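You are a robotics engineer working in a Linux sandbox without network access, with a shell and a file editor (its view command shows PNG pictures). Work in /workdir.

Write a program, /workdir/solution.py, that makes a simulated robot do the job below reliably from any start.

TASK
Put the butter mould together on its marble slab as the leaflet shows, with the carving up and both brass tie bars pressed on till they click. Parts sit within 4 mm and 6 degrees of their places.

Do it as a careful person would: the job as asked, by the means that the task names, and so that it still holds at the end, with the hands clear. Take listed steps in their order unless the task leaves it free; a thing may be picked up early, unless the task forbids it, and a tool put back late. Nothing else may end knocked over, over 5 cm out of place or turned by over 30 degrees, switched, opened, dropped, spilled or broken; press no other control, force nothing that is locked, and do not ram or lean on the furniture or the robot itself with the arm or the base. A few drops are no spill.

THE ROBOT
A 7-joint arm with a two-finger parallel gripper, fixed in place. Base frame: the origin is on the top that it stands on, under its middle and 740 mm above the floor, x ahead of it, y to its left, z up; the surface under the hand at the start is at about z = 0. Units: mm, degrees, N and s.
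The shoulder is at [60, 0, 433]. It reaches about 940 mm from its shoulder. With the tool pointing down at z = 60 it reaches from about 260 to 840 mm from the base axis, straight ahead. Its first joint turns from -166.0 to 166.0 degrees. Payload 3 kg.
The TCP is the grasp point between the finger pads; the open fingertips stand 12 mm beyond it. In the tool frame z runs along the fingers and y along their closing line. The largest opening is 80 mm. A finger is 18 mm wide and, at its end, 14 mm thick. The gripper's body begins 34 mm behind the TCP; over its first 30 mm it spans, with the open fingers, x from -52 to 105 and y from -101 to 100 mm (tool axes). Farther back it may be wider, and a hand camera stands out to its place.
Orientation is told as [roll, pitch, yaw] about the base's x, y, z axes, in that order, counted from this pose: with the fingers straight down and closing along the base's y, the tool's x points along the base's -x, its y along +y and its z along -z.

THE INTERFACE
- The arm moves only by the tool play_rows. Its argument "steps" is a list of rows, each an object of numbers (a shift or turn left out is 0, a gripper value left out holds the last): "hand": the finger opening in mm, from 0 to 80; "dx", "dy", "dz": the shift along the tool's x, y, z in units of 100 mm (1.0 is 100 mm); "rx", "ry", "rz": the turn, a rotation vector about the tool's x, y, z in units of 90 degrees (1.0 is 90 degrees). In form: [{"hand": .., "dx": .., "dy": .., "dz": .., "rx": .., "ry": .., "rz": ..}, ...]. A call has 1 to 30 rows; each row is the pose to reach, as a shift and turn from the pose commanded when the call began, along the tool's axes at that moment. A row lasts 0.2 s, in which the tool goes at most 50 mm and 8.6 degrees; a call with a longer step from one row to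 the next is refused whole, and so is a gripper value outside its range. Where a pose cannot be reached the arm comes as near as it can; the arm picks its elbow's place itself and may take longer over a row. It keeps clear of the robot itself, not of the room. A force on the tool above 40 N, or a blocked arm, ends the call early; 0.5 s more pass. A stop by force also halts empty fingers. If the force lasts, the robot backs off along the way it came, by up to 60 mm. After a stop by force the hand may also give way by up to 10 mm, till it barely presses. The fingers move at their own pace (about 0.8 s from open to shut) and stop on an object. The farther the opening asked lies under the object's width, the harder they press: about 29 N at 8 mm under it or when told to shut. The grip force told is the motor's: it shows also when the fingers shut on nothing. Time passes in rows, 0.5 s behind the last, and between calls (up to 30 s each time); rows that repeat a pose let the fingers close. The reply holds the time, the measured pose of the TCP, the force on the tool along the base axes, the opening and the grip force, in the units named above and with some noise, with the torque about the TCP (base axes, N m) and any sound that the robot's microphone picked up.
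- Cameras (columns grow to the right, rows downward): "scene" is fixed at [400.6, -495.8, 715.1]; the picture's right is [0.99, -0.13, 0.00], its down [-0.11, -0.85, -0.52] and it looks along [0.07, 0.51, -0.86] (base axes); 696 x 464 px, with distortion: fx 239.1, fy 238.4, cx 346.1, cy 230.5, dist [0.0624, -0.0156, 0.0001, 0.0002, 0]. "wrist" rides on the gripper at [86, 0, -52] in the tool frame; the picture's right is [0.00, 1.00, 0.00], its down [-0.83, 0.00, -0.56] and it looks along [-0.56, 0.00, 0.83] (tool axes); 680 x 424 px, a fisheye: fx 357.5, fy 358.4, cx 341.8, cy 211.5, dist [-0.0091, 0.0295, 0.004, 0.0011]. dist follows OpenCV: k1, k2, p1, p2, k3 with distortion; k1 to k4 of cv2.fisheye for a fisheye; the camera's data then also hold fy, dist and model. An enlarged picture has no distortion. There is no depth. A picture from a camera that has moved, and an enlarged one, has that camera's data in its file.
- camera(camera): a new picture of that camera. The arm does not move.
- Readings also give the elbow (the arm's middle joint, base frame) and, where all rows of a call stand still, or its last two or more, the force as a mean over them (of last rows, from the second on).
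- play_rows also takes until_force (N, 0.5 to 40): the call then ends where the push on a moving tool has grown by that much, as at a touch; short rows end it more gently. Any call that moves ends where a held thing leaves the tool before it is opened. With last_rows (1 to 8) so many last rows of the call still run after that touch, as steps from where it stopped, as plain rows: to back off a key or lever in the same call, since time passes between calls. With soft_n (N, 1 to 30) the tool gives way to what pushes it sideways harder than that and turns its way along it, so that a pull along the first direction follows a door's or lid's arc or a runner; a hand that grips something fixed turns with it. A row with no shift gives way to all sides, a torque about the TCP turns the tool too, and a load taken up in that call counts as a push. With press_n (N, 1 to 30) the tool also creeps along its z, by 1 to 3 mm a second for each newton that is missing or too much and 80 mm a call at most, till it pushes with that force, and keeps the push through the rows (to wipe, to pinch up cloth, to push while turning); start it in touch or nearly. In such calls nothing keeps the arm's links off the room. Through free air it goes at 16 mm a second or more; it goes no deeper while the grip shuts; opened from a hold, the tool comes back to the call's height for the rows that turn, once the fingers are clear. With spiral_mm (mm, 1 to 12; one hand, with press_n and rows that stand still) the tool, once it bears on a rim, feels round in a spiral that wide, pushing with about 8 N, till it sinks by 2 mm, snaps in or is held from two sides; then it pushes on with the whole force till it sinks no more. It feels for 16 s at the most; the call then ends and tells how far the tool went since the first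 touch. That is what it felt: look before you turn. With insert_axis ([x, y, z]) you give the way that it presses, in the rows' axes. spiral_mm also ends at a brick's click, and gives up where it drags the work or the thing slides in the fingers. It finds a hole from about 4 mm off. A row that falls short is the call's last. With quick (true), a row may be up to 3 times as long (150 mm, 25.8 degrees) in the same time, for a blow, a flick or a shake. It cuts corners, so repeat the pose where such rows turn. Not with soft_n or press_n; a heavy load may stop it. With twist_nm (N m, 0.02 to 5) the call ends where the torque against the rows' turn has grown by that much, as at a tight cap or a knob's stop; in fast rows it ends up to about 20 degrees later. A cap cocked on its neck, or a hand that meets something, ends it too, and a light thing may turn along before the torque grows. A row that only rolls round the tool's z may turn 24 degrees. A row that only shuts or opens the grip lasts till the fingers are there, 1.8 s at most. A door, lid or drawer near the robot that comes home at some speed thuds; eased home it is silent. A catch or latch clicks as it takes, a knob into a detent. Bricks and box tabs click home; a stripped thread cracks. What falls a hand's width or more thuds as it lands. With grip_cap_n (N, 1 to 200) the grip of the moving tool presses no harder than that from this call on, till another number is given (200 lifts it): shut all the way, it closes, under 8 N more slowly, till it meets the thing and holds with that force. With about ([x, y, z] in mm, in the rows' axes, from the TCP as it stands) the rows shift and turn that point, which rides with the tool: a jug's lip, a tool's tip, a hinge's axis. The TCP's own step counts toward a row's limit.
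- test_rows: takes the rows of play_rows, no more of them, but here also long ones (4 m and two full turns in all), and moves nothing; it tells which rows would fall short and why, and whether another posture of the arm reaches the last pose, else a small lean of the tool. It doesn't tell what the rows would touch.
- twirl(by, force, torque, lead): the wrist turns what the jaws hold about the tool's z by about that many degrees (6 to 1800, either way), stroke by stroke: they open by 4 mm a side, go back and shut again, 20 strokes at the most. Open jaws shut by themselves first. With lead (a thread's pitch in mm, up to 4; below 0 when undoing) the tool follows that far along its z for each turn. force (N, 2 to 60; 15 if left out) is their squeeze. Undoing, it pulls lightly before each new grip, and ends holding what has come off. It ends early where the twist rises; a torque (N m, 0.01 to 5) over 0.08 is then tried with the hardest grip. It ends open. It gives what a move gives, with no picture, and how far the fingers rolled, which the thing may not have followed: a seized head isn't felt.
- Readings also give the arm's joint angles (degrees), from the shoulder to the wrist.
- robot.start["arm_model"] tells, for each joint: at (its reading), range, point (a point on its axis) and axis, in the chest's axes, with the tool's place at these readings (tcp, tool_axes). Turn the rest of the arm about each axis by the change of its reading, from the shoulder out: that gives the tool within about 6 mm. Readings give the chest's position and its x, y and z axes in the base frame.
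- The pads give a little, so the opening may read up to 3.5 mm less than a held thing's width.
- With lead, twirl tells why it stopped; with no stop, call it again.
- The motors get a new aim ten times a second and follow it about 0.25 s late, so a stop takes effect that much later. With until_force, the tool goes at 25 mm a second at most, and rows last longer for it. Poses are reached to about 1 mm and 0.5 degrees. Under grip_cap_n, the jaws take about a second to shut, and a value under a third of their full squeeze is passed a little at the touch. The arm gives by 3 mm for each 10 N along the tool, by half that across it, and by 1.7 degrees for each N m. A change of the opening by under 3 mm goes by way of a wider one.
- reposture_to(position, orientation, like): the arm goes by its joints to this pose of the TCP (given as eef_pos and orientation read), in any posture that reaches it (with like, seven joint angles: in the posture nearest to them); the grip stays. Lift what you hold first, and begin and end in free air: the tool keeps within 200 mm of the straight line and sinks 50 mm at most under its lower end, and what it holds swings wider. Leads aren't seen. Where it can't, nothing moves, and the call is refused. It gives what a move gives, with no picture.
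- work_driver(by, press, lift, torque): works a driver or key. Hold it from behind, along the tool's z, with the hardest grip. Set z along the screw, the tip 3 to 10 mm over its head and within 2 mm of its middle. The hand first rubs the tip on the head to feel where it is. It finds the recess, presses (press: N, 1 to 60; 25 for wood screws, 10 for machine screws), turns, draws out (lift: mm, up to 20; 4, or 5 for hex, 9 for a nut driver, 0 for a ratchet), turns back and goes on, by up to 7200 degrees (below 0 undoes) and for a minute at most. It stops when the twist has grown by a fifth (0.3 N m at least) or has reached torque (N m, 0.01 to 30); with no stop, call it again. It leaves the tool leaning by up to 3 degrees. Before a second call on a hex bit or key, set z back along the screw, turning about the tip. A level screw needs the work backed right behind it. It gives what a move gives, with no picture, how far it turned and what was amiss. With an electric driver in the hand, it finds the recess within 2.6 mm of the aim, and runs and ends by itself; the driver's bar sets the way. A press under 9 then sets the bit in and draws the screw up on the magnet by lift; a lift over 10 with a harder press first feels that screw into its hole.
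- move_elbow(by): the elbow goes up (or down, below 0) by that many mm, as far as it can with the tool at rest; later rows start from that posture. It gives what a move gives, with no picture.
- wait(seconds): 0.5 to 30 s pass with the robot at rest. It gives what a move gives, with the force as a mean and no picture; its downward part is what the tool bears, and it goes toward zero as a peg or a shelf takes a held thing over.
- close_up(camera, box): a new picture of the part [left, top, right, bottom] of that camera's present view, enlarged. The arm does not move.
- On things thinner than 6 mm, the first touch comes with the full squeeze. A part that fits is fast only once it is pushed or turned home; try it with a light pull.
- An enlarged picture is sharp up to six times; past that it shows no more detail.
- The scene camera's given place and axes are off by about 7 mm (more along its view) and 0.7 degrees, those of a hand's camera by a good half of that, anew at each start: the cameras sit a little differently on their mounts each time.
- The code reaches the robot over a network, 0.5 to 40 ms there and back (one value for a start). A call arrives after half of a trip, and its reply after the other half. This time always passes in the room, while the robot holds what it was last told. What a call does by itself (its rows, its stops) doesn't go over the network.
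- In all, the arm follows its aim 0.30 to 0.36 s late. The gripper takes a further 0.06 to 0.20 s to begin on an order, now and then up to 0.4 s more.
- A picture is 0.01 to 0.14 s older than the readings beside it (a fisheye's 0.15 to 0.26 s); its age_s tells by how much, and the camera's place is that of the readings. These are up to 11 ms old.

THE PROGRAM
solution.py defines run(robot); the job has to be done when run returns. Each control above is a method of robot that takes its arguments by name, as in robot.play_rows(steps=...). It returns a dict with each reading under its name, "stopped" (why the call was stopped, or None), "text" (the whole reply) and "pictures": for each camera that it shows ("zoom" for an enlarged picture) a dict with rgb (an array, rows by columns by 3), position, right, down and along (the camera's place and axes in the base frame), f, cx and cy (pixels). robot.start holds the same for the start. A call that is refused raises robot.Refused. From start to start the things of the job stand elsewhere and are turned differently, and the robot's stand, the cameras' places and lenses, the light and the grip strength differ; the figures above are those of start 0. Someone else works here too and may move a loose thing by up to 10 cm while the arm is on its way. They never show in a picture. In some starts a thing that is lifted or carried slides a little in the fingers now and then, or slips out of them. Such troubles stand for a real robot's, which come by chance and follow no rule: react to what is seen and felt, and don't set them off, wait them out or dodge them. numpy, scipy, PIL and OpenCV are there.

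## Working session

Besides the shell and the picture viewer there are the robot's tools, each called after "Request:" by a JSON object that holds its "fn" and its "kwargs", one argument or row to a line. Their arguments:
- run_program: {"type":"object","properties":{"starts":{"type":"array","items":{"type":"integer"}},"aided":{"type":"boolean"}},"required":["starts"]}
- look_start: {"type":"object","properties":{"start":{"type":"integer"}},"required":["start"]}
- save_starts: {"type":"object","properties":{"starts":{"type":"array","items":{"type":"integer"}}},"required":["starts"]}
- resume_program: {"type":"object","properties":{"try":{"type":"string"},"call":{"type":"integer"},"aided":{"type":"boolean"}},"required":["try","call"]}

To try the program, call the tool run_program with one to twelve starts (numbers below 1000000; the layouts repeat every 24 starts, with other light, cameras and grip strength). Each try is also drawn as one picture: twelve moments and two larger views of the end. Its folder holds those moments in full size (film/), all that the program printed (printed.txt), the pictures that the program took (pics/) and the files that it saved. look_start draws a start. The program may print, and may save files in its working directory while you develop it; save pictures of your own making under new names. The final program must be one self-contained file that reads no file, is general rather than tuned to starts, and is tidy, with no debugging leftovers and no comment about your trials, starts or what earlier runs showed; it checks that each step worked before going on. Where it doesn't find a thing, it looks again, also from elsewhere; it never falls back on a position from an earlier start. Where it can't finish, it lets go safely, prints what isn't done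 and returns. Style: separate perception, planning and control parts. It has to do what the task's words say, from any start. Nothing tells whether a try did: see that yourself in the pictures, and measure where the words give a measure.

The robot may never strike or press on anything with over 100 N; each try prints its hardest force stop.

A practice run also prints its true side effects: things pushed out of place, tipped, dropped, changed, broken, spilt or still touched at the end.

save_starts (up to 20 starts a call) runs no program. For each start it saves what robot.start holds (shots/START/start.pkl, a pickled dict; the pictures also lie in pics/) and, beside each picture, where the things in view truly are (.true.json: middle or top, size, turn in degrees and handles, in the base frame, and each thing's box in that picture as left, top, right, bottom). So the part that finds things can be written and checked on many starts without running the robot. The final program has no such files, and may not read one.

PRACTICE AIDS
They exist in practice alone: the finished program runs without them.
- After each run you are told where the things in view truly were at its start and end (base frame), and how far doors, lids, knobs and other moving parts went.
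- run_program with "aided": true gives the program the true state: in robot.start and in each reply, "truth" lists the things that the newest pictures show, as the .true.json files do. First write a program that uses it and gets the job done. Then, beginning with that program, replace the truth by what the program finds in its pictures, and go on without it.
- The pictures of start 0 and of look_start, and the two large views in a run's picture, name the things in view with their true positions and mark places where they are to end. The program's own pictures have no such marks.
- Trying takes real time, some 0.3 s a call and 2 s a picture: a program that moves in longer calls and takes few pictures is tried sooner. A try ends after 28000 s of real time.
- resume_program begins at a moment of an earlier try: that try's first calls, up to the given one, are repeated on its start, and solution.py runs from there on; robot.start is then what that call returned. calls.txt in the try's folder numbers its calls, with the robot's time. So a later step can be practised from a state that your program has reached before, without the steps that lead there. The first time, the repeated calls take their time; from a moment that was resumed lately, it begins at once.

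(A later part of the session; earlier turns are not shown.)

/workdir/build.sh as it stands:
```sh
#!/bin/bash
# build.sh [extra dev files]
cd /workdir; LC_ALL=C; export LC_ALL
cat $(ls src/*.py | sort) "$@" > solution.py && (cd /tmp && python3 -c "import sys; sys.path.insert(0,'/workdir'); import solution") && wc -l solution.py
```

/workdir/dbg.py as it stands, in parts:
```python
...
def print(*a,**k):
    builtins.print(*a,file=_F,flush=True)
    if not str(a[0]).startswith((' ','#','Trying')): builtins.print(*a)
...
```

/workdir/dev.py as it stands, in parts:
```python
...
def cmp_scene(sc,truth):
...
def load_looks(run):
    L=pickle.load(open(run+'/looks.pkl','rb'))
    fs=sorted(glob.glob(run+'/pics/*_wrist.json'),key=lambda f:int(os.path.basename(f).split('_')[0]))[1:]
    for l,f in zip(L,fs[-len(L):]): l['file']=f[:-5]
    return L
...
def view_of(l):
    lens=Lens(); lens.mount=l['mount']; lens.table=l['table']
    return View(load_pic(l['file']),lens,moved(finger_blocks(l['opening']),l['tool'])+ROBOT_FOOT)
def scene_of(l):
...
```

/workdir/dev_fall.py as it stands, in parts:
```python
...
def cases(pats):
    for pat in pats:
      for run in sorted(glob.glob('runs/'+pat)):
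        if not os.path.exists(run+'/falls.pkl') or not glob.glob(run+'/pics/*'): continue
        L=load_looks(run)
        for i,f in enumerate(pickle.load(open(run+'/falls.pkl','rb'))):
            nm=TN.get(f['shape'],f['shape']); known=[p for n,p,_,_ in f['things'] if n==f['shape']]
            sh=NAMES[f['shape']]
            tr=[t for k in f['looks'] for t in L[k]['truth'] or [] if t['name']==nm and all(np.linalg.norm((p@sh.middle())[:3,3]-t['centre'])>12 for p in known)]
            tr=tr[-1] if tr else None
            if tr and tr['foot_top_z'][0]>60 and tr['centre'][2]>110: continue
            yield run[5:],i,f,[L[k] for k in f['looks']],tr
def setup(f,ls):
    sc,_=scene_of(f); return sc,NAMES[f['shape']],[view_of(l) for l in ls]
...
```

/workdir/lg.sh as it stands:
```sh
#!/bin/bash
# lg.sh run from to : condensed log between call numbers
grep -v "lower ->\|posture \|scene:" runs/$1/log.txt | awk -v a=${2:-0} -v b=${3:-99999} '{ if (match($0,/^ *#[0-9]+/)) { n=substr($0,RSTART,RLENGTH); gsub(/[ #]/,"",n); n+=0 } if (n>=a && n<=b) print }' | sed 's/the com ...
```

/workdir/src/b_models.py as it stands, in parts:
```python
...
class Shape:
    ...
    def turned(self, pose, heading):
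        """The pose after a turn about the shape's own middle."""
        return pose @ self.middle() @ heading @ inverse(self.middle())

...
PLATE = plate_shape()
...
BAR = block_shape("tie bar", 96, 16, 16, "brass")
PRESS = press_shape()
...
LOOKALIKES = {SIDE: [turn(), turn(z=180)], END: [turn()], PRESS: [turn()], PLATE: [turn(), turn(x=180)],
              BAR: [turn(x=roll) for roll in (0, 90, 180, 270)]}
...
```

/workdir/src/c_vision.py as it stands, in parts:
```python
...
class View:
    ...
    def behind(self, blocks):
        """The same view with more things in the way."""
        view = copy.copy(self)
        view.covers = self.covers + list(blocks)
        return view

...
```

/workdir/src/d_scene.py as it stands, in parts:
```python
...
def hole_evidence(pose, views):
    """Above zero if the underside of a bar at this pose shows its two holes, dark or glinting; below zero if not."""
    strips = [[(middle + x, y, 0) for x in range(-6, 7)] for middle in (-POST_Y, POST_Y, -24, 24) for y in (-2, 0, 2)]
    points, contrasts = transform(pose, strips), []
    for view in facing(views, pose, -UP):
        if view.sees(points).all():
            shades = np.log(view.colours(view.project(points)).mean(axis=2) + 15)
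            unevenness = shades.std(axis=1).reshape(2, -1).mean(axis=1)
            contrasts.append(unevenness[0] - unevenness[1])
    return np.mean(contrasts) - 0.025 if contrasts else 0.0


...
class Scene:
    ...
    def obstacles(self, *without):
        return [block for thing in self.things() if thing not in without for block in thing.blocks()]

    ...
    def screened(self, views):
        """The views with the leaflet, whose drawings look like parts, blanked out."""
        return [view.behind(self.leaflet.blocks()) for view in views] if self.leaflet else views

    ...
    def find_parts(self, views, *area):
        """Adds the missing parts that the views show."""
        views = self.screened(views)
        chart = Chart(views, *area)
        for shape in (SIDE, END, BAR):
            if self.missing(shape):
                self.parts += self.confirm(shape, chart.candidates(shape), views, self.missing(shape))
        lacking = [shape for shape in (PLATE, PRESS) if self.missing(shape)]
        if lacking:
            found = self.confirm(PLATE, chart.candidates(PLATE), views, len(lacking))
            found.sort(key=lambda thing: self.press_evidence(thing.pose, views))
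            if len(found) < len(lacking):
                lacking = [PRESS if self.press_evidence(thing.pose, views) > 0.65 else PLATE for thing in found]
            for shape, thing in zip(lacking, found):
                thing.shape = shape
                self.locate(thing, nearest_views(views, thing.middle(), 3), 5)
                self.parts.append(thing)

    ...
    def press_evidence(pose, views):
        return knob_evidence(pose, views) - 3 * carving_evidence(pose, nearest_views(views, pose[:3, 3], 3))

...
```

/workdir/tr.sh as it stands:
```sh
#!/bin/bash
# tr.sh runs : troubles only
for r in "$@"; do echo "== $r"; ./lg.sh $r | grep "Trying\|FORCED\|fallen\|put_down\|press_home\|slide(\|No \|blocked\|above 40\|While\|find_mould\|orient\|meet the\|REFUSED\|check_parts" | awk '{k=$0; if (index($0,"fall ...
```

```bash
cd /workdir && cat > dev_holes.py <<'EOF'
from dev_fall import *
for run,i,f,ls,tr in cases(sys.argv[1:]):
    if f['shape']!='tie bar' or f['found'] is None or len(ls)<4: continue
    sc,sh,views=setup(f,ls); views=[v.behind(sc.obstacles()) for v in views]
    poses=[BAR.turned(f['found'],h) for h in LOOKALIKES[BAR]]
    print(run,i,'true tilt',tr and tr.get('tilt'),['%d:%.3f'%(np.degrees(np.arccos(p[2,2].clip(-1,1))),hole_evidence(p,views)) for p in poses])
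EOF
cat > dev_init.py <<'EOF'
from dev_reg import *
def one(run):
    try: L=load_looks(run)
    except Exception: return None
    E=[l for l in L if 'file' in l and any(b in l['by'] for b in ('explore','survey','views_round','calibrate','<listcomp>'))][:16]
    first_later=[l for l in L if 'file' in l and len(l['things'])>4]
    if not first_later: return None
    l0=first_later[0]; E=[l for l in L if 'file' in l and l['n']<l0['n'] and 'calibrate' not in l['by']]
    views=[]
    for l in E: l=dict(l,mount=l0['mount'],table=l0['table']); views.append(view_of(l))
    sc,_=scene_of(l0); sc.parts=[]; sc.find_parts(views)
    truth=[t for l in E for t in l['truth'] or []]
    ev=['%s %.2f'%(p.shape.name[:4],sc.press_evidence(p.pose,sc.screened(views))) for p in sc.parts if p.shape in (PLATE,PRESS)]
    r=[x for x in cmp_scene(sc,truth).split(', ') if '!!' in x or 'MISS' in x] if truth else ''
    return '%s %s %s'%(run[5:],ev,r)
if __name__=='__main__':
    runs=[r for p in sys.argv[1:] for r in sorted(glob.glob('runs/'+p)) if os.path.exists(r+'/looks.pkl')]
    with Pool(2) as p:
        for r in p.imap(one,runs):
            if r: print(r)
EOF
export OMP_NUM_THREADS=1 OPENBLAS_NUM_THREADS=1; python3 dev_holes.py '01[5-9]*' '02*'; time python3 dev_init.py '01[7-9]*' '02*'
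```

```text
020_start0 4 true tilt 0 ['89:-0.011', '0:0.000', '90:0.000', '179:-0.024']
020_start0 6 true tilt 0 ['90:0.000', '179:-0.020', '89:-0.027', '0:0.000']
020_start0 8 true tilt 0 ['90:-0.003', '179:-0.020', '89:-0.012', '0:0.000']
020_start4 1 true tilt 0 ['89:-0.025', '179:-0.024', '90:-0.016', '0:0.000']
020_start4 3 true tilt 0 ['179:-0.023', '90:-0.018', '0:0.000', '89:-0.024']
020_start0 ['carv 0.36', 'butt 1.37'] []
020_start11 ['carv 0.08', 'butt 1.35'] []
020_start4 ['carv -0.24', 'butt 1.38'] []
020_start7 ['carv -0.31', 'butt 1.40'] []
021_start14 ['carv 0.33', 'butt 1.62'] []
021_start15 ['carv -0.28', 'butt 1.72'] []
021_start16 ['carv -0.79', 'butt 1.32'] []
021_start7 ['carv -0.34', 'butt 1.42'] []
023_start10 ['carv -0.13', 'butt 1.45'] []
023_start14 ['carv 0.32', 'butt 1.61'] []
023_start15 ['carv -0.28', 'butt 1.74'] []
023_start16 ['carv -0.76', 'butt 1.41'] []
023_start17 ['carv 0.15', 'butt 1.70'] []
023_start18 ['carv 0.24', 'butt 1.49'] ["press 2/-0  MISSING ['end board']"]
023_start20 ['carv -0.05', 'butt 1.44'] []
023_start21 ['carv 0.25', 'butt 1.36'] []
023_start22 ['carv 0.16', 'butt 1.33'] []
023_start23 ['carv -0.10', 'butt 1.45'] []Traceback (most recent call last):
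  File "/workdir/dev_holes.py", line 2, in <module>
    for run,i,f,ls,tr in cases(sys.argv[1:]):
                         ~~~~~^^^^^^^^^^^^^^
  File "/workdir/dev_fall.py", line 7, in cases
    L=load_looks(run)
  File "/workdir/dev.py", line 58, in load_looks
    L=pickle.load(open(run+'/looks.pkl','rb'))
                  ~~~~^^^^^^^^^^^^^^^^^^^^^^^
FileNotFoundError: [Errno 2] No such file or directory: 'runs/022_start7/looks.pkl'

real	0m52.916s
user	1m38.129s
sys	0m4.114s
```

```bash
cd /workdir && sed -i "s#if not os.path.exists(run+'/falls.pkl') or#if not os.path.exists(run+'/looks.pkl') or not os.path.exists(run+'/falls.pkl') or#" dev_fall.py && sed -i 's/views) > 0.65 else PLATE/views) > 0.85 else PLATE/' src/d_scene.py && export OMP_NUM_THREADS=1 OPENBLAS_NUM_THREADS=1; python3 dev_holes.py '023*' '021*'; du -sh runs; df -h /workdir | tail -1
```

```text
023_start10 1 true tilt 90 ['0:0.000', '90:0.178', '179:-0.022', '89:0.000']
023_start14 8 true tilt 0 ['90:0.000', '0:0.000', '89:-0.022', '179:-0.014']
023_start14 10 true tilt 0 ['0:0.000', '89:-0.022', '179:-0.019', '90:0.000']
023_start14 12 true tilt 0 ['90:0.000', '0:0.000', '89:-0.025', '179:-0.018']
023_start14 14 true tilt 0 ['0:0.000', '90:0.000', '179:-0.019', '89:-0.010']
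023_start14 16 true tilt 0 ['89:0.000', '0:0.000', '90:-0.022', '179:-0.015']
023_start14 18 true tilt 0 ['89:-0.023', '180:-0.018', '90:0.000', '0:0.000']
023_start14 20 true tilt 0 ['89:0.002', '0:0.000', '90:0.000', '179:-0.018']
023_start14 22 true tilt 0 ['179:-0.018', '89:-0.025', '0:0.000', '90:0.000']
023_start14 24 true tilt 0 ['179:-0.014', '90:0.000', '0:0.000', '89:-0.025']
023_start14 26 true tilt 0 ['89:-0.020', '0:0.000', '90:0.000', '179:-0.015']
023_start14 28 true tilt 0 ['89:-0.021', '0:0.000', '90:0.000', '179:-0.017']
023_start14 30 true tilt 0 ['90:0.000', '179:-0.020', '89:-0.024', '0:0.000']
023_start14 32 true tilt 0 ['89:0.018', '179:-0.022', '90:0.000', '0:0.000']
023_start14 34 true tilt 0 ['179:-0.018', '90:0.000', '0:0.000', '89:-0.023']
023_start14 36 true tilt 0 ['179:-0.017', '89:-0.021', '0:0.000', '90:0.000']
023_start15 7 true tilt 90 ['179:-0.025', '89:0.086', '0:0.000', '90:-0.028']
023_start22 3 true tilt 0 ['179:-0.021', '89:-0.057', '0:0.000', '90:-0.026']
023_start22 5 true tilt 0 ['89:-0.019', '179:-0.023', '90:-0.023', '0:0.000']
1.2G	runs
/dev/vda        252G  2.7G   79G   4% /
```

```bash
cd /workdir && sed -i 's/return np.mean(contrasts) - 0.025 if/return np.mean(contrasts) - 0.055 if/' src/d_scene.py && ./build.sh dbg.py && cp -r src src_v4
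```

```text
2711 solution.py
```

Request:
{"fn": "run_program", "kwargs": {
  "starts": [25,34,35,43,38,44,36,29,32,37],
  "aided": true
}}

```text
start 25: the program ran to its end; ended at 942 s after 520 calls; force stops 0; side effects: none; picture: runs/024_start25/film.png
truly, at the start (base frame, mm): marble slab middle [250.0, 252.0, 43.0], turned -145.0 degrees; carved plate middle [216.0, 39.0, 8.0], turned -68.0 degrees; grooved side board middle [223.0, 685.0, 26.0], turned 0.0 degrees; dark end board middle [266.0, 463.0, 32.0], turned -87.0 degrees; grooved side board middle [465.0, 646.0, 26.0], turned 64.0 degrees; dark end board middle [268.0, 419.0, 32.0], turned -87.0 degrees; butter press middle [321.0, 38.0, 37.0], turned -100.0 degrees; brass tie bar middle [491.0, -26.0, 8.0], turned -62.0 degrees; brass tie bar middle [368.0, -87.0, 8.0], turned -145.0 degrees; board stand middle [265.0, 491.0, 9.0], turned -87.0 degrees; butter mould leaflet middle [537.0, 278.0, 133.0], turned -99.0 degrees
truly, at the end (base frame, mm): marble slab middle [249.0, 252.0, 43.0], turned -145.0 degrees; carved plate middle [249.0, 252.0, 32.0], turned 36.0 degrees; grooved side board middle [225.0, 283.0, 50.0], turned -145.0 degrees; dark end board middle [297.0, 286.0, 50.0], turned -144.0 degrees; grooved side board middle [272.0, 220.0, 50.0], turned 35.0 degrees; dark end board middle [200.0, 216.0, 50.0], turned -144.0 degrees; butter press middle [248.0, 251.0, 77.0], turned -144.0 degrees; brass tie bar middle [188.0, 208.0, 84.0], turned -145.0 degrees; brass tie bar middle [310.0, 295.0, 84.0], turned 36.0 degrees; butter mould leaflet middle [537.0, 278.0, 133.0], turned -99.0 degrees; board stand middle [265.0, 490.0, 9.0], turned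 -87.0 degrees
The butter mould is put together.
END calls 520 t 941.7 cpu 153

start 34: the program ran to its end; ended at 1111 s after 569 calls; force stops 4, the hardest at 40 N; side effects: none; picture: runs/024_start34/film.png
truly, at the start (base frame, mm): marble slab middle [224.0, 322.0, 43.0], turned -170.0 degrees; carved plate middle [195.0, 87.0, 8.0], turned -72.0 degrees; grooved side board middle [373.0, 370.0, 26.0], turned -90.0 degrees; dark end board middle [263.0, 502.0, 32.0], turned -85.0 degrees; grooved side board middle [221.0, 702.0, 26.0], turned 157.0 degrees; dark end board middle [267.0, 458.0, 32.0], turned -85.0 degrees; butter press middle [362.0, 158.0, 37.0], turned -86.0 degrees; brass tie bar middle [324.0, 15.0, 8.0], turned 75.0 degrees; brass tie bar middle [269.0, -121.0, 8.0], turned -46.0 degrees; butter mould leaflet middle [556.0, 192.0, 133.0], turned -88.0 degrees; board stand middle [260.0, 530.0, 9.0], turned -85.0 degrees
truly, at the end (base frame, mm): marble slab middle [224.0, 321.0, 43.0], turned -170.0 degrees; grooved side board middle [217.0, 360.0, 50.0], turned -170.0 degrees; dark end board middle [165.0, 310.0, 50.0], turned -170.0 degrees; grooved side board middle [231.0, 282.0, 50.0], turned 10.0 degrees; dark end board middle [283.0, 331.0, 50.0], turned -170.0 degrees; butter press middle [224.0, 321.0, 77.0], turned 10.0 degrees; brass tie bar middle [150.0, 308.0, 84.0], turned 11.0 degrees; brass tie bar middle [298.0, 335.0, 84.0], turned 10.0 degrees; board stand middle [260.0, 533.0, 9.0], turned -86.0 degrees; butter mould leaflet middle [556.0, 192.0, 133.0], turned -88.0 degrees
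The butter mould is put together.
END calls 569 t 1111.3 cpu 262

start 35: the program ran to its end; ended at 1342 s after 717 calls; force stops 0; side effects: none; picture: runs/024_start35/film.png
truly, at the start (base frame, mm): marble slab middle [490.0, 190.0, 43.0], turned -126.0 degrees; carved plate middle [200.0, 9.0, 8.0], turned 135.0 degrees; grooved side board middle [806.0, 423.0, 32.0], turned 137.0 degrees; dark end board middle [737.0, 351.0, 32.0], turned -133.0 degrees; grooved side board middle [519.0, 492.0, 26.0], turned 59.0 degrees; dark end board middle [707.0, 319.0, 32.0], turned -133.0 degrees; butter press middle [358.0, 16.0, 37.0], turned -144.0 degrees; brass tie bar middle [338.0, -141.0, 8.0], turned 6.0 degrees; brass tie bar middle [284.0, 125.0, 8.0], turned -65.0 degrees
truly, at the end (base frame, mm): marble slab middle [490.0, 190.0, 43.0], turned -126.0 degrees; grooved side board middle [459.0, 212.0, 50.0], turned -126.0 degrees; dark end board middle [527.0, 238.0, 50.0], turned -126.0 degrees; grooved side board middle [522.0, 166.0, 50.0], turned 54.0 degrees; dark end board middle [456.0, 141.0, 50.0], turned -126.0 degrees; butter press middle [490.0, 189.0, 77.0], turned -126.0 degrees; brass tie bar middle [534.0, 251.0, 84.0], turned 55.0 degrees; brass tie bar middle [446.0, 129.0, 84.0], turned 54.0 degrees; butter mould leaflet middle [725.0, 27.0, 133.0], turned -149.0 degrees; board stand middle [775.0, 390.0, 9.0], turned -135.0 degrees
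The butter mould is put together.
END calls 717 t 1341.8 cpu 443

start 43: the program ran to its end; ended at 1063 s after 601 calls; force stops 0; side effects: none; picture: runs/024_start43/film.png
truly, at the start (base frame, mm): marble slab middle [419.0, 53.0, 43.0], turned -128.0 degrees; carved plate middle [205.0, -8.0, 8.0], turned -124.0 degrees; grooved side board middle [287.0, 186.0, 26.0], turned -121.0 degrees; dark end board middle [563.0, 308.0, 32.0], turned -159.0 degrees; grooved side board middle [608.0, 326.0, 32.0], turned 111.0 degrees; dark end board middle [522.0, 292.0, 32.0], turned -159.0 degrees; butter press middle [318.0, -144.0, 37.0], turned -109.0 degrees; brass tie bar middle [154.0, -364.0, 8.0], turned 70.0 degrees; brass tie bar middle [48.0, -205.0, 8.0], turned -51.0 degrees; butter mould leaflet middle [593.0, -193.0, 133.0], turned -131.0 degrees; board stand middle [589.0, 318.0, 9.0], turned -159.0 degrees
truly, at the end (base frame, mm): marble slab middle [419.0, 53.0, 43.0], turned -128.0 degrees; carved plate middle [419.0, 54.0, 32.0], turned -128.0 degrees; grooved side board middle [388.0, 77.0, 50.0], turned -128.0 degrees; dark end board middle [457.0, 99.0, 50.0], turned -128.0 degrees; grooved side board middle [450.0, 28.0, 50.0], turned 52.0 degrees; dark end board middle [381.0, 6.0, 50.0], turned 51.0 degrees; butter press middle [419.0, 53.0, 77.0], turned -128.0 degrees; brass tie bar middle [372.0, -6.0, 84.0], turned 52.0 degrees; brass tie bar middle [465.0, 112.0, 84.0], turned -128.0 degrees; butter mould leaflet middle [593.0, -193.0, 133.0], turned -131.0 degrees; board stand middle [591.0, 319.0, 9.0], turned -158.0 degrees
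The butter mould is put together.
END calls 601 t 1063.2 cpu 213

start 38: the program ran to its end; ended at 1543 s after 802 calls; force stops 0; side effects: none; picture: runs/024_start38/film.png
truly, at the start (base frame, mm): marble slab middle [416.0, -126.0, 43.0], turned -76.0 degrees; carved plate middle [196.0, -47.0, 8.0], turned 179.0 degrees; grooved side board middle [755.0, -196.0, 32.0], turned 97.0 degrees; dark end board middle [656.0, -209.0, 32.0], turned -173.0 degrees; grooved side board middle [851.0, -155.0, 26.0], turned 93.0 degrees; dark end board middle [612.0, -215.0, 32.0], turned -173.0 degrees; butter press middle [146.0, -241.0, 37.0], turned -139.0 degrees; brass tie bar middle [275.0, -285.0, 8.0], turned 80.0 degrees; brass tie bar middle [31.0, -247.0, 8.0], turned -7.0 degrees; butter mould leaflet middle [387.0, -443.0, 133.0], turned 175.0 degrees; board stand middle [684.0, -205.0, 9.0], turned -173.0 degrees
truly, at the end (base frame, mm): marble slab middle [415.0, -126.0, 43.0], turned -76.0 degrees; carved plate middle [415.0, -126.0, 32.0], turned -76.0 degrees; grooved side board middle [377.0, -135.0, 50.0], turned -76.0 degrees; dark end board middle [401.0, -68.0, 50.0], turned -77.0 degrees; grooved side board middle [453.0, -116.0, 50.0], turned 104.0 degrees; dark end board middle [428.0, -184.0, 50.0], turned -76.0 degrees; butter press middle [414.0, -127.0, 77.0], turned -77.0 degrees; brass tie bar middle [433.0, -199.0, 84.0], turned 104.0 degrees; brass tie bar middle [398.0, -53.0, 84.0], turned 103.0 degrees; butter mould leaflet middle [387.0, -443.0, 133.0], turned 175.0 degrees; board stand middle [678.0, -207.0, 9.0], turned -173.0 degrees
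The butter mould is put together.
END calls 802 t 1543.3 cpu 196

start 44: the program ran to its end; ended at 731 s after 422 calls; force stops 0; side effects: none; picture: runs/024_start44/film.png
truly, at the start (base frame, mm): marble slab middle [310.0, 43.0, 43.0], turned 135.0 degrees; carved plate middle [206.0, -138.0, 8.0], turned -97.0 degrees; grooved side board middle [448.0, 297.0, 32.0], turned 171.0 degrees; dark end board middle [432.0, 198.0, 32.0], turned -99.0 degrees; grooved side board middle [740.0, 228.0, 26.0], turned -6.0 degrees; dark end board middle [425.0, 155.0, 32.0], turned -99.0 degrees; butter press middle [83.0, -416.0, 37.0], turned -108.0 degrees; brass tie bar middle [241.0, -339.0, 8.0], turned -113.0 degrees; brass tie bar middle [100.0, -218.0, 8.0], turned -152.0 degrees; board stand middle [437.0, 226.0, 9.0], turned -99.0 degrees; butter mould leaflet middle [502.0, -219.0, 133.0], turned -125.0 degrees
truly, at the end (base frame, mm): marble slab middle [309.0, 42.0, 43.0], turned 135.0 degrees; carved plate middle [309.0, 42.0, 32.0], turned -45.0 degrees; grooved side board middle [282.0, 14.0, 50.0], turned -45.0 degrees; dark end board middle [266.0, 85.0, 50.0], turned -44.0 degrees; grooved side board middle [337.0, 70.0, 50.0], turned 135.0 degrees; dark end board middle [351.0, -1.0, 50.0], turned -44.0 degrees; butter press middle [310.0, 43.0, 77.0], turned 135.0 degrees; brass tie bar middle [362.0, -11.0, 84.0], turned -45.0 degrees; brass tie bar middle [257.0, 96.0, 84.0], turned -46.0 degrees; board stand middle [436.0, 226.0, 9.0], turned -99.0 degrees; butter mould leaflet middle [502.0, -219.0, 133.0], turned -125.0 degrees
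The butter mould is put together.
END calls 422 t 731.0 cpu 62

start 36: the program ran to its end; ended at 616 s after 360 calls; force stops 1, the hardest at 40 N; side effects: none; picture: runs/024_start36/film.png
truly, at the start (base frame, mm): marble slab middle [349.0, 98.0, 43.0], turned 152.0 degrees; carved plate middle [247.0, -73.0, 8.0], turned -116.0 degrees; grooved side board middle [815.0, 296.0, 26.0], turned 126.0 degrees; dark end board middle [596.0, 188.0, 32.0], turned -127.0 degrees; grooved side board middle [625.0, 226.0, 32.0], turned 143.0 degrees; dark end board middle [570.0, 152.0, 32.0], turned -127.0 degrees; butter press middle [335.0, -149.0, 37.0], turned -134.0 degrees; brass tie bar middle [308.0, -265.0, 8.0], turned 47.0 degrees; brass tie bar middle [179.0, -201.0, 8.0], turned -131.0 degrees; board stand middle [613.0, 210.0, 9.0], turned -127.0 degrees; butter mould leaflet middle [687.0, -105.0, 133.0], turned -124.0 degrees
truly, at the end (base frame, mm): marble slab middle [348.0, 98.0, 43.0], turned 152.0 degrees; carved plate middle [348.0, 98.0, 32.0], turned 152.0 degrees; grooved side board middle [366.0, 132.0, 50.0], turned 152.0 degrees; dark end board middle [294.0, 125.0, 50.0], turned 153.0 degrees; grooved side board middle [329.0, 63.0, 50.0], turned -28.0 degrees; dark end board middle [400.0, 68.0, 50.0], turned 152.0 degrees; butter press middle [348.0, 96.0, 77.0], turned -28.0 degrees; brass tie bar middle [282.0, 133.0, 86.0], turned 152.0 degrees; brass tie bar middle [414.0, 62.0, 84.0], turned 152.0 degrees; board stand middle [612.0, 209.0, 9.0], turned -127.0 degrees; butter mould leaflet middle [687.0, -105.0, 133.0], turned -124.0 degrees
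The butter mould is put together.
END calls 360 t 616.3 cpu 55

start 29: the program ran to its end; ended at 1925 s after 950 calls; force stops 0; side effects: none; picture: runs/024_start29/film.png
truly, at the start (base frame, mm): marble slab middle [417.0, 114.0, 43.0], turned 152.0 degrees; carved plate middle [255.0, 16.0, 8.0], turned -157.0 degrees; grooved side board middle [515.0, 331.0, 26.0], turned 31.0 degrees; dark end board middle [684.0, 163.0, 32.0], turned -123.0 degrees; grooved side board middle [725.0, 452.0, 26.0], turned 113.0 degrees; dark end board middle [660.0, 126.0, 32.0], turned -123.0 degrees; butter press middle [346.0, -146.0, 37.0], turned 13.0 degrees; brass tie bar middle [181.0, -170.0, 8.0], turned -67.0 degrees; brass tie bar middle [284.0, -264.0, 8.0], turned 55.0 degrees; butter mould leaflet middle [590.0, -195.0, 133.0], turned -144.0 degrees
truly, at the end (base frame, mm): marble slab middle [416.0, 114.0, 43.0], turned 152.0 degrees; carved plate middle [416.0, 114.0, 32.0], turned -27.0 degrees; grooved side board middle [398.0, 79.0, 50.0], turned -28.0 degrees; dark end board middle [363.0, 141.0, 50.0], turned 153.0 degrees; grooved side board middle [434.0, 149.0, 50.0], turned 152.0 degrees; dark end board middle [469.0, 86.0, 50.0], turned 154.0 degrees; butter press middle [417.0, 114.0, 77.0], turned 152.0 degrees; brass tie bar middle [483.0, 79.0, 84.0], turned -28.0 degrees; brass tie bar middle [350.0, 149.0, 84.0], turned 152.0 degrees; butter mould leaflet middle [590.0, -195.0, 133.0], turned -144.0 degrees
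No butter press was found so far.
No butter press was found so far.
No butter press was found so far.
No butter press was found so far.
ABORT too many calls
END calls 951 t 1925.2 cpu 313

start 32: the program ran to its end; ended at 597 s after 368 calls; force stops 0; side effects: none; picture: runs/024_start32/film.png
truly, at the start (base frame, mm): marble slab middle [230.0, 491.0, 43.0], turned -89.0 degrees; carved plate middle [379.0, 367.0, 8.0], turned -95.0 degrees; grooved side board middle [237.0, 805.0, 32.0], turned -167.0 degrees; dark end board middle [260.0, 708.0, 32.0], turned -77.0 degrees; grooved side board middle [374.0, 596.0, 26.0], turned -105.0 degrees; dark end board middle [270.0, 665.0, 32.0], turned -77.0 degrees; butter press middle [349.0, 70.0, 37.0], turned -122.0 degrees; brass tie bar middle [461.0, 166.0, 8.0], turned 98.0 degrees; brass tie bar middle [204.0, 264.0, 8.0], turned 104.0 degrees; butter mould leaflet middle [557.0, 431.0, 133.0], turned -97.0 degrees
truly, at the end (base frame, mm): marble slab middle [230.0, 491.0, 43.0], turned -89.0 degrees; carved plate middle [231.0, 491.0, 32.0], turned -89.0 degrees; grooved side board middle [270.0, 492.0, 50.0], turned 91.0 degrees; dark end board middle [232.0, 431.0, 50.0], turned -88.0 degrees; grooved side board middle [191.0, 490.0, 50.0], turned -88.0 degrees; dark end board middle [230.0, 551.0, 50.0], turned 91.0 degrees; butter press middle [230.0, 491.0, 77.0], turned -89.0 degrees; brass tie bar middle [229.0, 566.0, 84.0], turned -88.0 degrees; brass tie bar middle [232.0, 416.0, 84.0], turned 91.0 degrees; board stand middle [253.0, 737.0, 9.0], turned -76.0 degrees; butter mould leaflet middle [557.0, 431.0, 133.0], turned -97.0 degrees
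The butter mould is put together.
END calls 368 t 597.4 cpu 49

start 37: the program ran to its end; ended at 654 s after 395 calls; force stops 0; side effects: none; picture: runs/024_start37/film.png
truly, at the start (base frame, mm): marble slab middle [493.0, 222.0, 43.0], turned 131.0 degrees; carved plate middle [358.0, 100.0, 8.0], turned -115.0 degrees; grooved side board middle [736.0, 402.0, 32.0], turned 131.0 degrees; dark end board middle [660.0, 337.0, 32.0], turned -139.0 degrees; grooved side board middle [696.0, 368.0, 32.0], turned 131.0 degrees; dark end board middle [627.0, 308.0, 32.0], turned -139.0 degrees; butter press middle [420.0, -38.0, 37.0], turned 47.0 degrees; brass tie bar middle [251.0, -137.0, 8.0], turned -34.0 degrees; brass tie bar middle [352.0, -144.0, 8.0], turned -22.0 degrees; butter mould leaflet middle [668.0, -30.0, 133.0], turned -128.0 degrees; board stand middle [681.0, 355.0, 9.0], turned -139.0 degrees
truly, at the end (base frame, mm): marble slab middle [493.0, 222.0, 43.0], turned 131.0 degrees; carved plate middle [494.0, 222.0, 32.0], turned -49.0 degrees; grooved side board middle [523.0, 247.0, 50.0], turned 131.0 degrees; dark end board middle [532.0, 175.0, 50.0], turned 130.0 degrees; grooved side board middle [463.0, 196.0, 50.0], turned -49.0 degrees; dark end board middle [453.0, 266.0, 50.0], turned 130.0 degrees; butter press middle [494.0, 221.0, 77.0], turned 131.0 degrees; brass tie bar middle [542.0, 165.0, 84.0], turned -50.0 degrees; brass tie bar middle [444.0, 279.0, 84.0], turned -49.0 degrees; butter mould leaflet middle [668.0, -30.0, 133.0], turned -128.0 degrees; board stand middle [681.0, 355.0, 9.0], turned -139.0 degrees
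The butter mould is put together.
END calls 395 t 653.7 cpu 51
```

```bash
cd /workdir && N=22 ./tr.sh 024_start25 024_start34 024_start35 024_start43 024_start38 024_start44 024_start32 024_start37
```

```text
== 024_start25
#86 t166 put_down(P([ 320.1 -203.2 0. ] -30))
#98 t185 slide(Slide(carved plate at [213.6 37.7] by [ 82.9 -35. ]))
 orient ['0.158', '0.000'] up [ 0. 0. 100.]
 fallen carved plate -> [288.3 7.7 8. ] att 0 up [ -0. -0. 100.] true ([290.0, 9.0, 8.0], 0, [0.0, 16.0])
Trying again: the side board did not go in
 #436 REFUSED reposture_to it found no way there; nothing moved
== 024_start34
#83 t162 put_down(P([ 370.2 -113. 0. ] 90))
#91 t176 slide(Slide(carved plate at [194.2 88.9] by [106.7 -54.8]))
 orient ['0.166', '0.000'] up [ 0. 0. 100.]
Trying again: the hand was held up on its way
 fallen carved plate -> [195.9 85.5 8. ] att 2 up [ -0. -0. -100.] true ([196.0, 86.0, 8.0], 0, [0.0, 16.0])
#148 t323 slide(Slide(carved plate at [195.9 85.5] by [106.6 -55.2]))
 orient ['0.081', '0.000'] up [ 0. 0. 100.]
 fallen carved plate -> [223.2 71.5 8. ] att 2 up [ -0. 0. -100.] true ([223.0, 71.0, 8.0], 0, [0.0, 16.0])
#195 t446 slide(Slide(carved plate at [223.1 71.7] by [ 79.7 -41.9]))
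 fallen carved plate -> [265.1 47.9 8. ] att 0 up [ 0. 0. 100.] true ([265.0, 48.0, 8.0], 0, [0.0, 16.0])
 orient ['0.000', '0.331'] up [ -0. 0. 100.]
#342 t742 press_home(side board)
== 024_start35
#87 t153 put_down(P([ 454.9 -143.8 0. ] -60))
 orient ['0.189', '0.000'] up [ 0. -0. 100.]
#124 t211 put_down(P([263.4 259.8 0. ] -150))
Trying again: the side board did not go in
 check_parts forgot end board [707.6 317.3 32. ] true [[752.0, 368.0, 32.0], [722.0, 336.0, 32.0]]
Trying again: the end board is no longer at its place
 fallen end board -> [723.1 335.3 31.4] att 0 up [-1. 15. 99.] true ([722.0, 336.0, 32.0], 10, [6.0, 59.0])
 fallen end board -> [753.9 367. 31.6] att 0 up [ -1. -14. 99.] true ([752.0, 368.0, 32.0], 10, [6.0, 59.0])
Trying again: the end board slipped out of the fingers
 fallen end board -> [803.9 297.2 5. ] att 2 up [ 0. -100. 0.] true ([801.0, 299.0, 5.0], 90, [0.0, 10.0])
#342 t586 slide(Slide(end board at [792.6 322.9] by [ 11. -27.9]))
 fallen end board -> [813.5 271. 5. ] att 2 up [ 0. 100. 0.] true ([813.0, 271.0, 5.0], 90, [0.0, 10.0])
#376 t683 slide(Slide(end board at [803.8 295.3] by [-139.4 -55.5]))
 fallen end board -> [673.7 215.5 5. ] att 2 up [ 0. 100. 0.] true ([673.0, 216.0, 5.0], 90, [0.0, 10.0])
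Trying again: the end board slipped out of the fingers
 fallen end board -> [672.8 221.4 5. ] att 2 up [ 0. 100. 0.] true ([672.0, 222.0, 5.0], 90, [0.0, 10.0])
#473 t949 put_down(P([567.3 391.9 5. ] 30))
#505 t1003 put_down(P([554.3 414.4 0. ] -60))
== 024_start43
Trying again: the hand was held up on its way
 check_parts forgot butter press [ 319.4 -145.2 5.9] true [[351.0, -185.0, 37.0]]
Trying again: the butter press is no longer at its place
 fallen butter press -> [ 351.8 -186.2 5.9] att 0 up [ -0. -0. 100.] true ([351.0, -185.0, 37.0], 0, [0.0, 74.0])
#96 t206 slide(Slide(carved plate at [205.2 -9.5] by [ 66.3 -100. ]))
 orient ['0.151', '0.000'] up [ -0. -0. 100.]
 fallen carved plate -> [ 270.5 -106.2 8. ] att 0 up [ -0. -0. 100.] true ([270.0, -105.0, 8.0], 0, [0.0, 16.0])
 orient ['0.331', '0.000'] up [ -0. 0. 100.]
#165 t380 find_mould()
Trying again: the tie bar slipped out of the fingers
 fallen tie bar -> [ 238.8 -231.2 8. ] att 2 up [ -0. -100. 0.] true ([238.0, -230.0, 8.0], 0, [0.0, 16.0])
 orient ['0.000', '-0.057', '-0.057', '-0.049'] up [ -0. 0. 100.]
== 024_start38
 orient ['0.284', '0.000'] up [ -0. -0. 100.]
Trying again: the carved plate slipped out of the fingers
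 fallen carved plate -> [200.1 -44.8 8. ] att 0 up [ -0. -0. 100.] true ([199.0, -45.0, 8.0], 0, [0.0, 16.0])
#124 t225 put_down(P([377.3 91.1 0. ] -150))
 orient ['0.166', '0.000'] up [ -0. -0. 100.]
Trying again: the side board slipped out of the fingers
 fallen side board -> [ 757.3 -198.5 32. ] att 0 up [ 0. -0. 100.] true ([756.0, -199.0, 32.0], 0, [6.0, 58.0])
Trying again: the end board slipped out of the fingers
 fallen end board -> [520.5 -40.8 5. ] att 2 up [ -0. -100. 0.] true ([519.0, -40.0, 5.0], 90, [0.0, 10.0])
#308 t605 put_down(P([524.8 -42.1 34. ] 90))
Trying again: the end board is no longer at its place
 fallen end board -> [524. -17. 34.] att 1 up [100. -0. 0.] true ([523.0, -17.0, 34.0], 90, [0.0, 68.0])
#372 t744 put_down(P([565.1 -70.9 0. ] -30))
Trying again: the end board slipped out of the fingers
 fallen end board -> [566.7 -73.9 26. ] att 0 up [ 0. -0. 100.] true ([565.0, -74.0, 26.0], 180, [0.0, 52.0])
Trying again: the end board did not go in
Trying again: the end board did not go in
#527 t1028 put_down(P([539.1 -70.9 34. ] 0))
 fallen end board -> [568. -70. 34.] att 1 up [100. -0. 0.] true ([568.0, -70.0, 34.0], 90, [0.0, 68.0])
#578 t1138 put_down(P([565.1 -70.9 52. ] 180))
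#667 t1299 put_down(P([ 14.2 -326.7 0. ] 0))
#679 t1318 slide(Slide(tie bar at [ 273.6 -283.8] by [-12.9 58.6]))
== 024_start44
 orient ['0.236', '0.000'] up [ 0. 0. 100.]
#81 t137 put_down(P([ -19.9 -320.3 0. ] 30))
#292 t493 press_home(end board)
 #385 REFUSED reposture_to it found no way there; nothing moved
== 024_start32
 orient ['0.341', '0.000'] up [ 0. 0. 100.]
== 024_start37
 orient ['0.277', '0.000'] up [ 0. 0. 100.]
#372 t599 press_home(side board)
```

```bash
cd /workdir && grep -n "" runs/024_start36/log.txt | sed -n '/take(G(tie bar/,$p' | cut -d: -f2- | cut -c1-220 | head -70; echo; N=40 ./tr.sh 024_start29
```

```text
#245 t416 take(G(tie bar at [ 303.6 -265.6] grip [ 0.  0. 15.] [  0.   0. 180.] roll 0))
     tie bar -> True [-1.2 -2.6 -0.   0.  -0.  -0.3] sup 0.98 n115 d0.2
#257 t440 line_up(P([75.  0. 76.] 90))
     tie bar -> True [-1.4 -0.8 -0.7  0.3 -0.6 -0.6] sup 0.80 n79 d0.8
     mould -> True [-0.5 -0.1 -0. ] z0.2 sup 0.74 n813 d0.1
     tie bar -> True [-0.  -0.3 -0.   0.1 -0.3  0.4] sup 0.91 n79 d0.8
     mould -> True [ 0.1 -0.1  0. ] z0.3 sup 0.67 n713 d0.1
#272 t461 insert(P([75.  0. 76.] 90))
     lower -> -3.7 [0.1 0.1]
   #274 play_rows pos [281.6, 132.6, 91.8] op 15.9: heard: snap | stopped in row 7: F, as far along as the tool got
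     lower -> -0.3 [-0.3  0.3]
   #275 play_rows pos [281.8, 132.5, 92.0] op 15.9: heard: pop | stopped in row 5: the force on the tool passed its limit at 40 N (the readings are from after the stop); the commanded pose is now the measured one
     lower -> -0.1 [-0.3  0.1]
     mould -> True [0.4 0.9 0.4] z-0.0 sup 0.72 n765 d0.1
     seating [-1.9 -0.2  0.6  0.   0.5 -0.1] sup 0.85 n122 d0.7
#279 t472 take(G(tie bar at [ 175.5 -200.7] grip [ 0.   0.  16.6] [  0. -10.   0.] roll 0))
     tie bar -> True [-2.  -1.2 -0.   0.   0.   0.1] sup 0.98 n129 d0.2
#293 t501 line_up(P([-75.   0.  76.] -90))
     tie bar -> True [-0.6  0.3 -2.  -0.  -0.8 -0.9] sup 0.82 n71 d0.5
     mould -> True [-0.1  0.1 -0. ] z0.3 sup 0.63 n763 d0.1
     tie bar -> True [ 0.1  0.4 -0.1 -0.2 -0.   0.1] sup 0.77 n78 d0.5
     mould -> True [ 0.2 -0.3 -0. ] z0.3 sup 0.66 n703 d0.1
#307 t520 insert(P([-75.   0.  76.] -90))
     lower -> -2.0 [-0.1 -0.2]
#308 t523 feel_in()
   #309 play_rows pos [414.6, 63.1, 96.1] op 15.6: the tool went since the first touch: [-0.1, 0.2, -5.3] | heard: snap | stopped in row 3: it sank and bears again, or is held from two sides; the commanded pose is now th
     lower -> 1.0 [-1.4 -0.6]
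     lower -> 1.0 [-1.4 -0.6]
     mould -> True [-0.1  0.6 -0.1] z0.4 sup 0.67 n742 d0.1
     seating [ 1.8 -0.  -0.8 -0.1 -0.6 -0.1] sup 0.91 n122 d0.7
#315 t534 take(G(butter press at [ 331.7 -149.8] grip [ 0.  0. 62.] [  0.   0. -45.] roll 0))
     butter press -> True [ 2.  -1.1 -0.   0.   0.  -0. ] sup 0.64 n271 d0.2
#325 t555 line_up(P([ 0.  0. 40.] 0))
     butter press -> True [ 2.  -1.2 -1.8  0.4  1.2 -0.3] sup 0.74 n242 d0.4
     mould -> True [-0.1  0.   0.1] z-0.1 sup 0.72 n558 d0.2
     butter press -> True [-0.3 -0.1  0.1  0.4  0.4 -0.1] sup 0.77 n246 d0.4
     mould -> True [-0.   0.  -0.1] z1.6 sup 0.70 n566 d0.2
#341 t575 insert(P([ 0.  0. 40.] 0))
     lower -> -3.8 [-0.1 -0. ]
     lower -> -1.0 [-0.7 -0.1]
     mould -> True [ 0.2  0.3 -0. ] z1.3 sup 0.71 n760 d0.1
     seating [-1.   0.8 -1.5  0.2  0.6 -0.1] sup 0.74 n90 d0.9
#349 t592 inspect()
     mould -> True [ 0.1 -0.2  0.1] z0.3 sup 0.66 n1876 d0.1
     seating [ 0.1 -0.7 -0.3 -0.4 -0.2 -0. ] sup 0.91 n312 d0.5
     mould -> True [0.1 0.1 0. ] z0.6 sup 0.66 n1964 d0.1
     seating [ 0.1 -0.1 -1.1  0.2  0.2 -0.2] sup 0.93 n237 d1.0
     mould -> True [-0.1  0.  -0. ] z0.3 sup 0.70 n2044 d0.1
     seating [ 1.  -0.1 -1.3  0.1  0.6  0.5] sup 0.57 n128 d0.8
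     mould -> True [0. 0. 0.] z0.3 sup 0.70 n2104 d0.1
     seating [ 1.   0.2 -0.5 -0.4  0.5  1.4] sup 0.58 n97 d0.8
     mould -> True [-0.1 -0.   0. ] z0.2 sup 0.71 n1906 d0.1
     seating [-1.  -0.2  1.3  0.1 -0.1 -0.1] sup 0.66 n295 d0.6
     mould -> True [ 0.2 -0.  -0.1] z0.1 sup 0.66 n1892 d0.1
     seating [ 0.4 -0.7  0.2 -1.3  0.1  0.1] sup 0.93 n309 d0.5
     mould -> True [-0.1  0.   0. ] z0.3 sup 0.68 n2201 d0.1
     seating [0. 0. 0. 0. 0. 0.] sup 0.00 n0 dinf
     mould -> True [-0. -0. -0.] z0.3 sup 0.73 n1915 d0.1
     seating [-1.6  2.4  0.4  0.8  0.5 -0.1] sup 0.72 n202 d0.3
#357 t604 withdraw()
The butter mould is put together.
END calls 360 t 616.3 cpu 55

== 024_start29
 orient ['0.363', '0.000'] up [ -0. -0. 100.]
 #83 REFUSED reposture_to it found no way there; nothing moved
Trying again: the tie bar slipped out of the fingers
 fallen tie bar -> [ 178.4 -166.9 7.1] att 2 up [ -1. 99. -13.] true ([181.0, -168.0, 8.0], 0, [0.0, 16.0])
#389 t650 press_home(butter press)
Trying again: the butter press does not sit in its place
 fallen butter press -> None true ([417.0, 114.0, 77.0], 0, [40.0, 114.0])
No butter press was found so far.
 check_parts forgot butter press [915.1 -40.7 29.3] true [[417.0, 114.0, 77.0]]
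Trying again: the butter press cannot be reached
 check_parts forgot butter press [951.1 -25.7 27.8] true [[417.0, 114.0, 77.0]]
 check_parts forgot butter press [923.3 -22.7 32.4] true [[417.0, 114.0, 77.0]]
```

```bash
cd /workdir && awk '/line_up\(P\(\[ 0.  0. 40/{f=1} f' runs/024_start29/log.txt | cut -c1-220 | head -24; echo ==34; W=260 ./lg.sh 024_start34 88 215 | grep -v "fallen\|orient"; echo ==43;  W=260 ./lg.sh 024_start43 60 75
```

```text
#358 t605 line_up(P([ 0.  0. 40.] 0))
     butter press -> True [ 3.  -0.3  0.1 -0.6 -0.3  0.3] sup 0.76 n169 d0.4
     mould -> True [-0.4 -0.2 -0.1] z0.4 sup 0.81 n266 d0.3
     butter press -> True [-0.1 -0.2  0.2  0.1  0.2 -0.1] sup 0.78 n167 d0.5
     mould -> True [-0.2 -0.4  0.1] z2.5 sup 0.79 n240 d0.2
     butter press -> True [-0.4 -0.  -0.1  0.1 -0.1 -0. ] sup 0.75 n168 d0.5
     mould -> True [-0.3  0.   0. ] z3.1 sup 0.73 n241 d0.2
#383 t634 insert(P([ 0.  0. 40.] 0))
     lower -> -3.4 [-0.  -0.4]
     lower -> -3.0 [-0.4  0.2]
#389 t650 press_home(butter press)
     lower -> -0.0 [-0.5 -0.9]
     lower -> -3.4 [0.1 0.3]
Trying again: the butter press does not sit in its place
#396 t667 search(butter press, [416.1 114.7  20. ])
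     stand moved [-6.3  2.  -0.3]
     fallen butter press -> None true ([417.0, 114.0, 77.0], 0, [40.0, 114.0])
#405 t685 survey()
     posture [ 58.  -1.  32. 120.  -7.  91. -12.] [ 89.  -1.  -0. 120.  -7.  91. -11.]
     posture [-20.  -1. -40. 120.  -7.  92. -11.] [-61.  -0.  -0. 120.  -7.  92. -11.]
     fallen butter press -> None true ([417.0, 114.0, 77.0], 0, [40.0, 114.0])
     fallen butter press -> None true ([417.0, 114.0, 77.0], 0, [40.0, 114.0])
     fallen butter press -> None true ([417.0, 114.0, 77.0], 0, [40.0, 114.0])
     fallen butter press -> None true ([417.0, 114.0, 77.0], 0, [40.0, 114.0])
==34
#91 t176 slide(Slide(carved plate at [194.2 88.9] by [106.7 -54.8]))
 carved plate -> True [-1.4 -0.8 0. 0. 0. -0.1] sup 0.85 n229 d0.2
 #108 play_rows pos [209.8, 89.5, 31.0] op 0.0: stopped in row 5: the force on the tool passed its limit at 40 N (the readings are from after the stop); 
 #109 play_rows pos [209.3, 89.3, 30.8] op 0.0: stopped in row 1: the force on the tool passed its limit at 40 N (the readings are from after the stop); 
Trying again: the hand was held up on its way
#110 t245 search(carved plate, [200.1 86.4 20. ])
 #114 play_rows pos [301.0, 237.3, 201.7] op 0.0: (row 6: joint 5, 6 at its end (1 is at the shoulder); short by 5.0 mm and 5.0 degrees)
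 stand moved [5.1 1.9 0.1]
#148 t323 slide(Slide(carved plate at [195.9 85.5] by [106.6 -55.2]))
 carved plate -> True [ 0.7 0. 0. 0. -0. -0.2] sup 0.88 n242 d0.2
 #158 play_rows pos [236.0, 74.0, 30.7] op 0.0: stopped in row 12: the force on the tool passed its limit at 40 N (the readings are from after the stop); 
#159 t374 search(carved plate, [226.5 69.8 20. ])
 #163 play_rows pos [339.0, 193.3, 202.7] op 0.0: (row 7: joint 5, 6 at its end (1 is at the shoulder); short by 4.0 mm and 4.0 degrees)
#195 t446 slide(Slide(carved plate at [223.1 71.7] by [ 79.7 -41.9]))
 carved plate -> True [-0.7 -0.2 0. -0. 0. -0.3] sup 0.86 n342 d0.1
 #205 play_rows pos [286.3, 49.6, 29.8] op 0.0: stopped in row 23: the force on the tool passed its limit at 40 N (the readings are from after the stop); 
#206 t502 search(carved plate, [278.4 42.2 20. ])
==43
#67 t103 take(G(butter press at [ 318.5 -145.5] grip [ 0. 0. 62.] [ 0. 0. -45.] roll 0))
 butter press -> True [ 0.5 -0.8 -0. 0. 0. 0.1] sup 0.62 n273 d0.2
Trying again: the hand was held up on its way
```

```bash
cd /workdir && for r in 024_start25 024_start35 024_start38; do echo == $r; grep -B11 "did not go in" runs/$r/log.txt | cut -c1-200; done; echo; for r in 024_start34 024_start44 024_start37; do grep -B5 -A2 "press_home" runs/$r/log.txt | cut -c1-160; done
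```

```text
== 024_start25
#234 t479 line_up(P([ 0. 39. 24.] 180))
     side board -> False [0. 0. 0. 0. 0. 0.] nofit 0.25/1.1 0.18/1.7
     mould -> True [-0.6  0.1  0.1] z-0.6 sup 0.79 n510 d0.2
     side board -> False [0. 0. 0. 0. 0. 0.] nofit 0.23/1.3 0.21/1.8
     mould -> True [-0.4  0.5  0.2] z-0.4 sup 0.77 n504 d0.2
#255 t505 insert(P([ 0. 39. 24.] 180))
     lower -> -4.4 [ 0.2 -0.3]
     lower -> 24.9 [-0.9 -0.2]
#259 t515 feel_in()
   #260 play_rows pos [215.9, 277.4, 79.3] op 17.7: the tool went since the first touch: [-0.5, 0.5, -2.3] | stopped in row 3: it sank and bears again, or is held from two sides; the commanded pose is
     lower -> 17.8 [-0.8  0.4]
Trying again: the side board did not go in
== 024_start35
#228 t376 line_up(P([ 0. 39. 24.] 180))
     side board -> True [-0.9  0.   0.5 -0.1  0.6  0.5] sup 0.90 n76 d1.0
     mould -> True [-0.7 -0.4 -0.1] z0.4 sup 0.70 n634 d0.2
     side board -> True [-0.1  0.1  0.3  0.   0.2  0.2] sup 0.90 n74 d1.0
     mould -> True [ 0.1 -0.1 -0. ] z0.1 sup 0.67 n566 d0.2
#246 t396 insert(P([ 0. 39. 24.] 180))
     lower -> -1.6 [-0.6 -0.5]
     lower -> 57.4 [ 0.8 -0.4]
#248 t400 feel_in()
   #249 play_rows pos [413.5, 150.6, 108.1] op 17.7: the tool went since the first touch: [-2.2, -2.0, -12.8] | stopped in row 3: it sank and bears again, or is held from two sides; the commanded pose
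     lower -> 44.3 [ 3.7 -0.1]
Trying again: the side board did not go in
== 024_start38
     mould -> True [ 0.6 -1.1  0.1] z0.4 sup 0.68 n767 d0.1
     end board -> True [ 0.3 -0.  -0.4  0.1  0.   0. ] sup 0.84 n95 d0.6
     mould -> True [-0.3  0.2 -0. ] z0.6 sup 0.66 n803 d0.1
#467 t898 insert(P([-60.   0.  24.] -90))
     lower -> -1.6 [ 0.3 -0.3]
#468 t901 feel_in()
   #469 play_rows pos [443.4, -180.0, 106.1] op 9.3: the tool went since the first touch: [2.4, 1.9, -9.4]
     lower -> 28.5 [-2.2  1.4]
#470 t921 feel_in()
   #471 play_rows pos [442.6, -177.2, 88.1] op 9.2: the tool went since the first touch: [0.3, 2.3, -5.8] | stopped in row 3: it sank and bears again, or is held from two sides; the commanded pose is 
     lower -> 22.7 [-2.5  3.1]
Trying again: the end board did not go in
--
     mould -> True [0.2 0.1 0. ] z1.1 sup 0.84 n526 d0.2
     end board -> True [ 0.5 -0.  -0.6 -0.1 -0.2  0.1] sup 0.91 n55 d1.0
     mould -> True [ 0.3  0.2 -0.1] z1.0 sup 0.84 n477 d0.2
#507 t970 insert(P([-60.   0.  24.] -90))
     lower -> -1.0 [ 0.8 -0.4]
#508 t973 feel_in()
   #509 play_rows pos [444.3, -178.8, 100.2] op 9.2: the tool went since the first touch: [2.4, 1.5, -10.2] | stopped in row 3: it sank and bears again, or is held from two sides; the commanded pose i
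     lower -> 38.2 [-20.5   0.5]
#510 t984 feel_in()
   #511 play_rows pos [439.6, -179.3, 97.1] op 9.2: the tool went since the first touch: [-5.1, -0.6, 1.5] | stopped in row 3: it sank and bears again, or is held from two sides; the commanded pose is
     lower -> 37.2 [-16.    0.8]
Trying again: the end board did not go in

     side board -> True [ 0.2 -0.1  0.3 -0.2  0.   0.3] sup 0.89 n127 d0.6
     mould -> True [-0.1  0.   0. ] z0.3 sup 0.68 n661 d0.1
#335 t724 insert(P([ 0. 39. 24.] 180))
     lower -> -2.6 [0.2 0.2]
     lower -> 4.6 [-0.3  0.2]
#342 t742 press_home(side board)
     lower -> -0.8 [ 0.9 -0.5]
     lower -> -0.1 [0.2 0.2]
#284 t475 insert(P([60.  0. 24.] 90))
     lower -> -4.2 [-0.8  0. ]
     lower -> -1.6 [-0.7  0.5]
     mould -> True [-0.1  0.1  0. ] z0.4 sup 0.74 n810 d0.1
     seating [ 0.6 -0.2  2.5  0.1  0.4  0.6] sup 0.75 n62 d1.6
#292 t493 press_home(end board)
     lower -> -0.2 [-0.1 -0.7]
     lower -> -0.5 [-0.9  0.2]
#365 t585 inspect()
     mould -> True [-0.2  0.8 -0.1] z0.4 sup 0.70 n1454 d0.1
     seating [ 0.9 -0.2  2.   0.3  0.2  0.1] sup 0.87 n278 d1.3
     mould -> True [-0.   0.2  0. ] z0.3 sup 0.69 n1542 d0.1
     seating [-0.   0.9  2.3  0.1  0.5 -0.2] sup 0.96 n195 d1.7
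#372 t599 press_home(side board)
     lower -> 1.1 [-0.3 -0.1]
     lower -> -0.2 [-0.8 -0.7]
```

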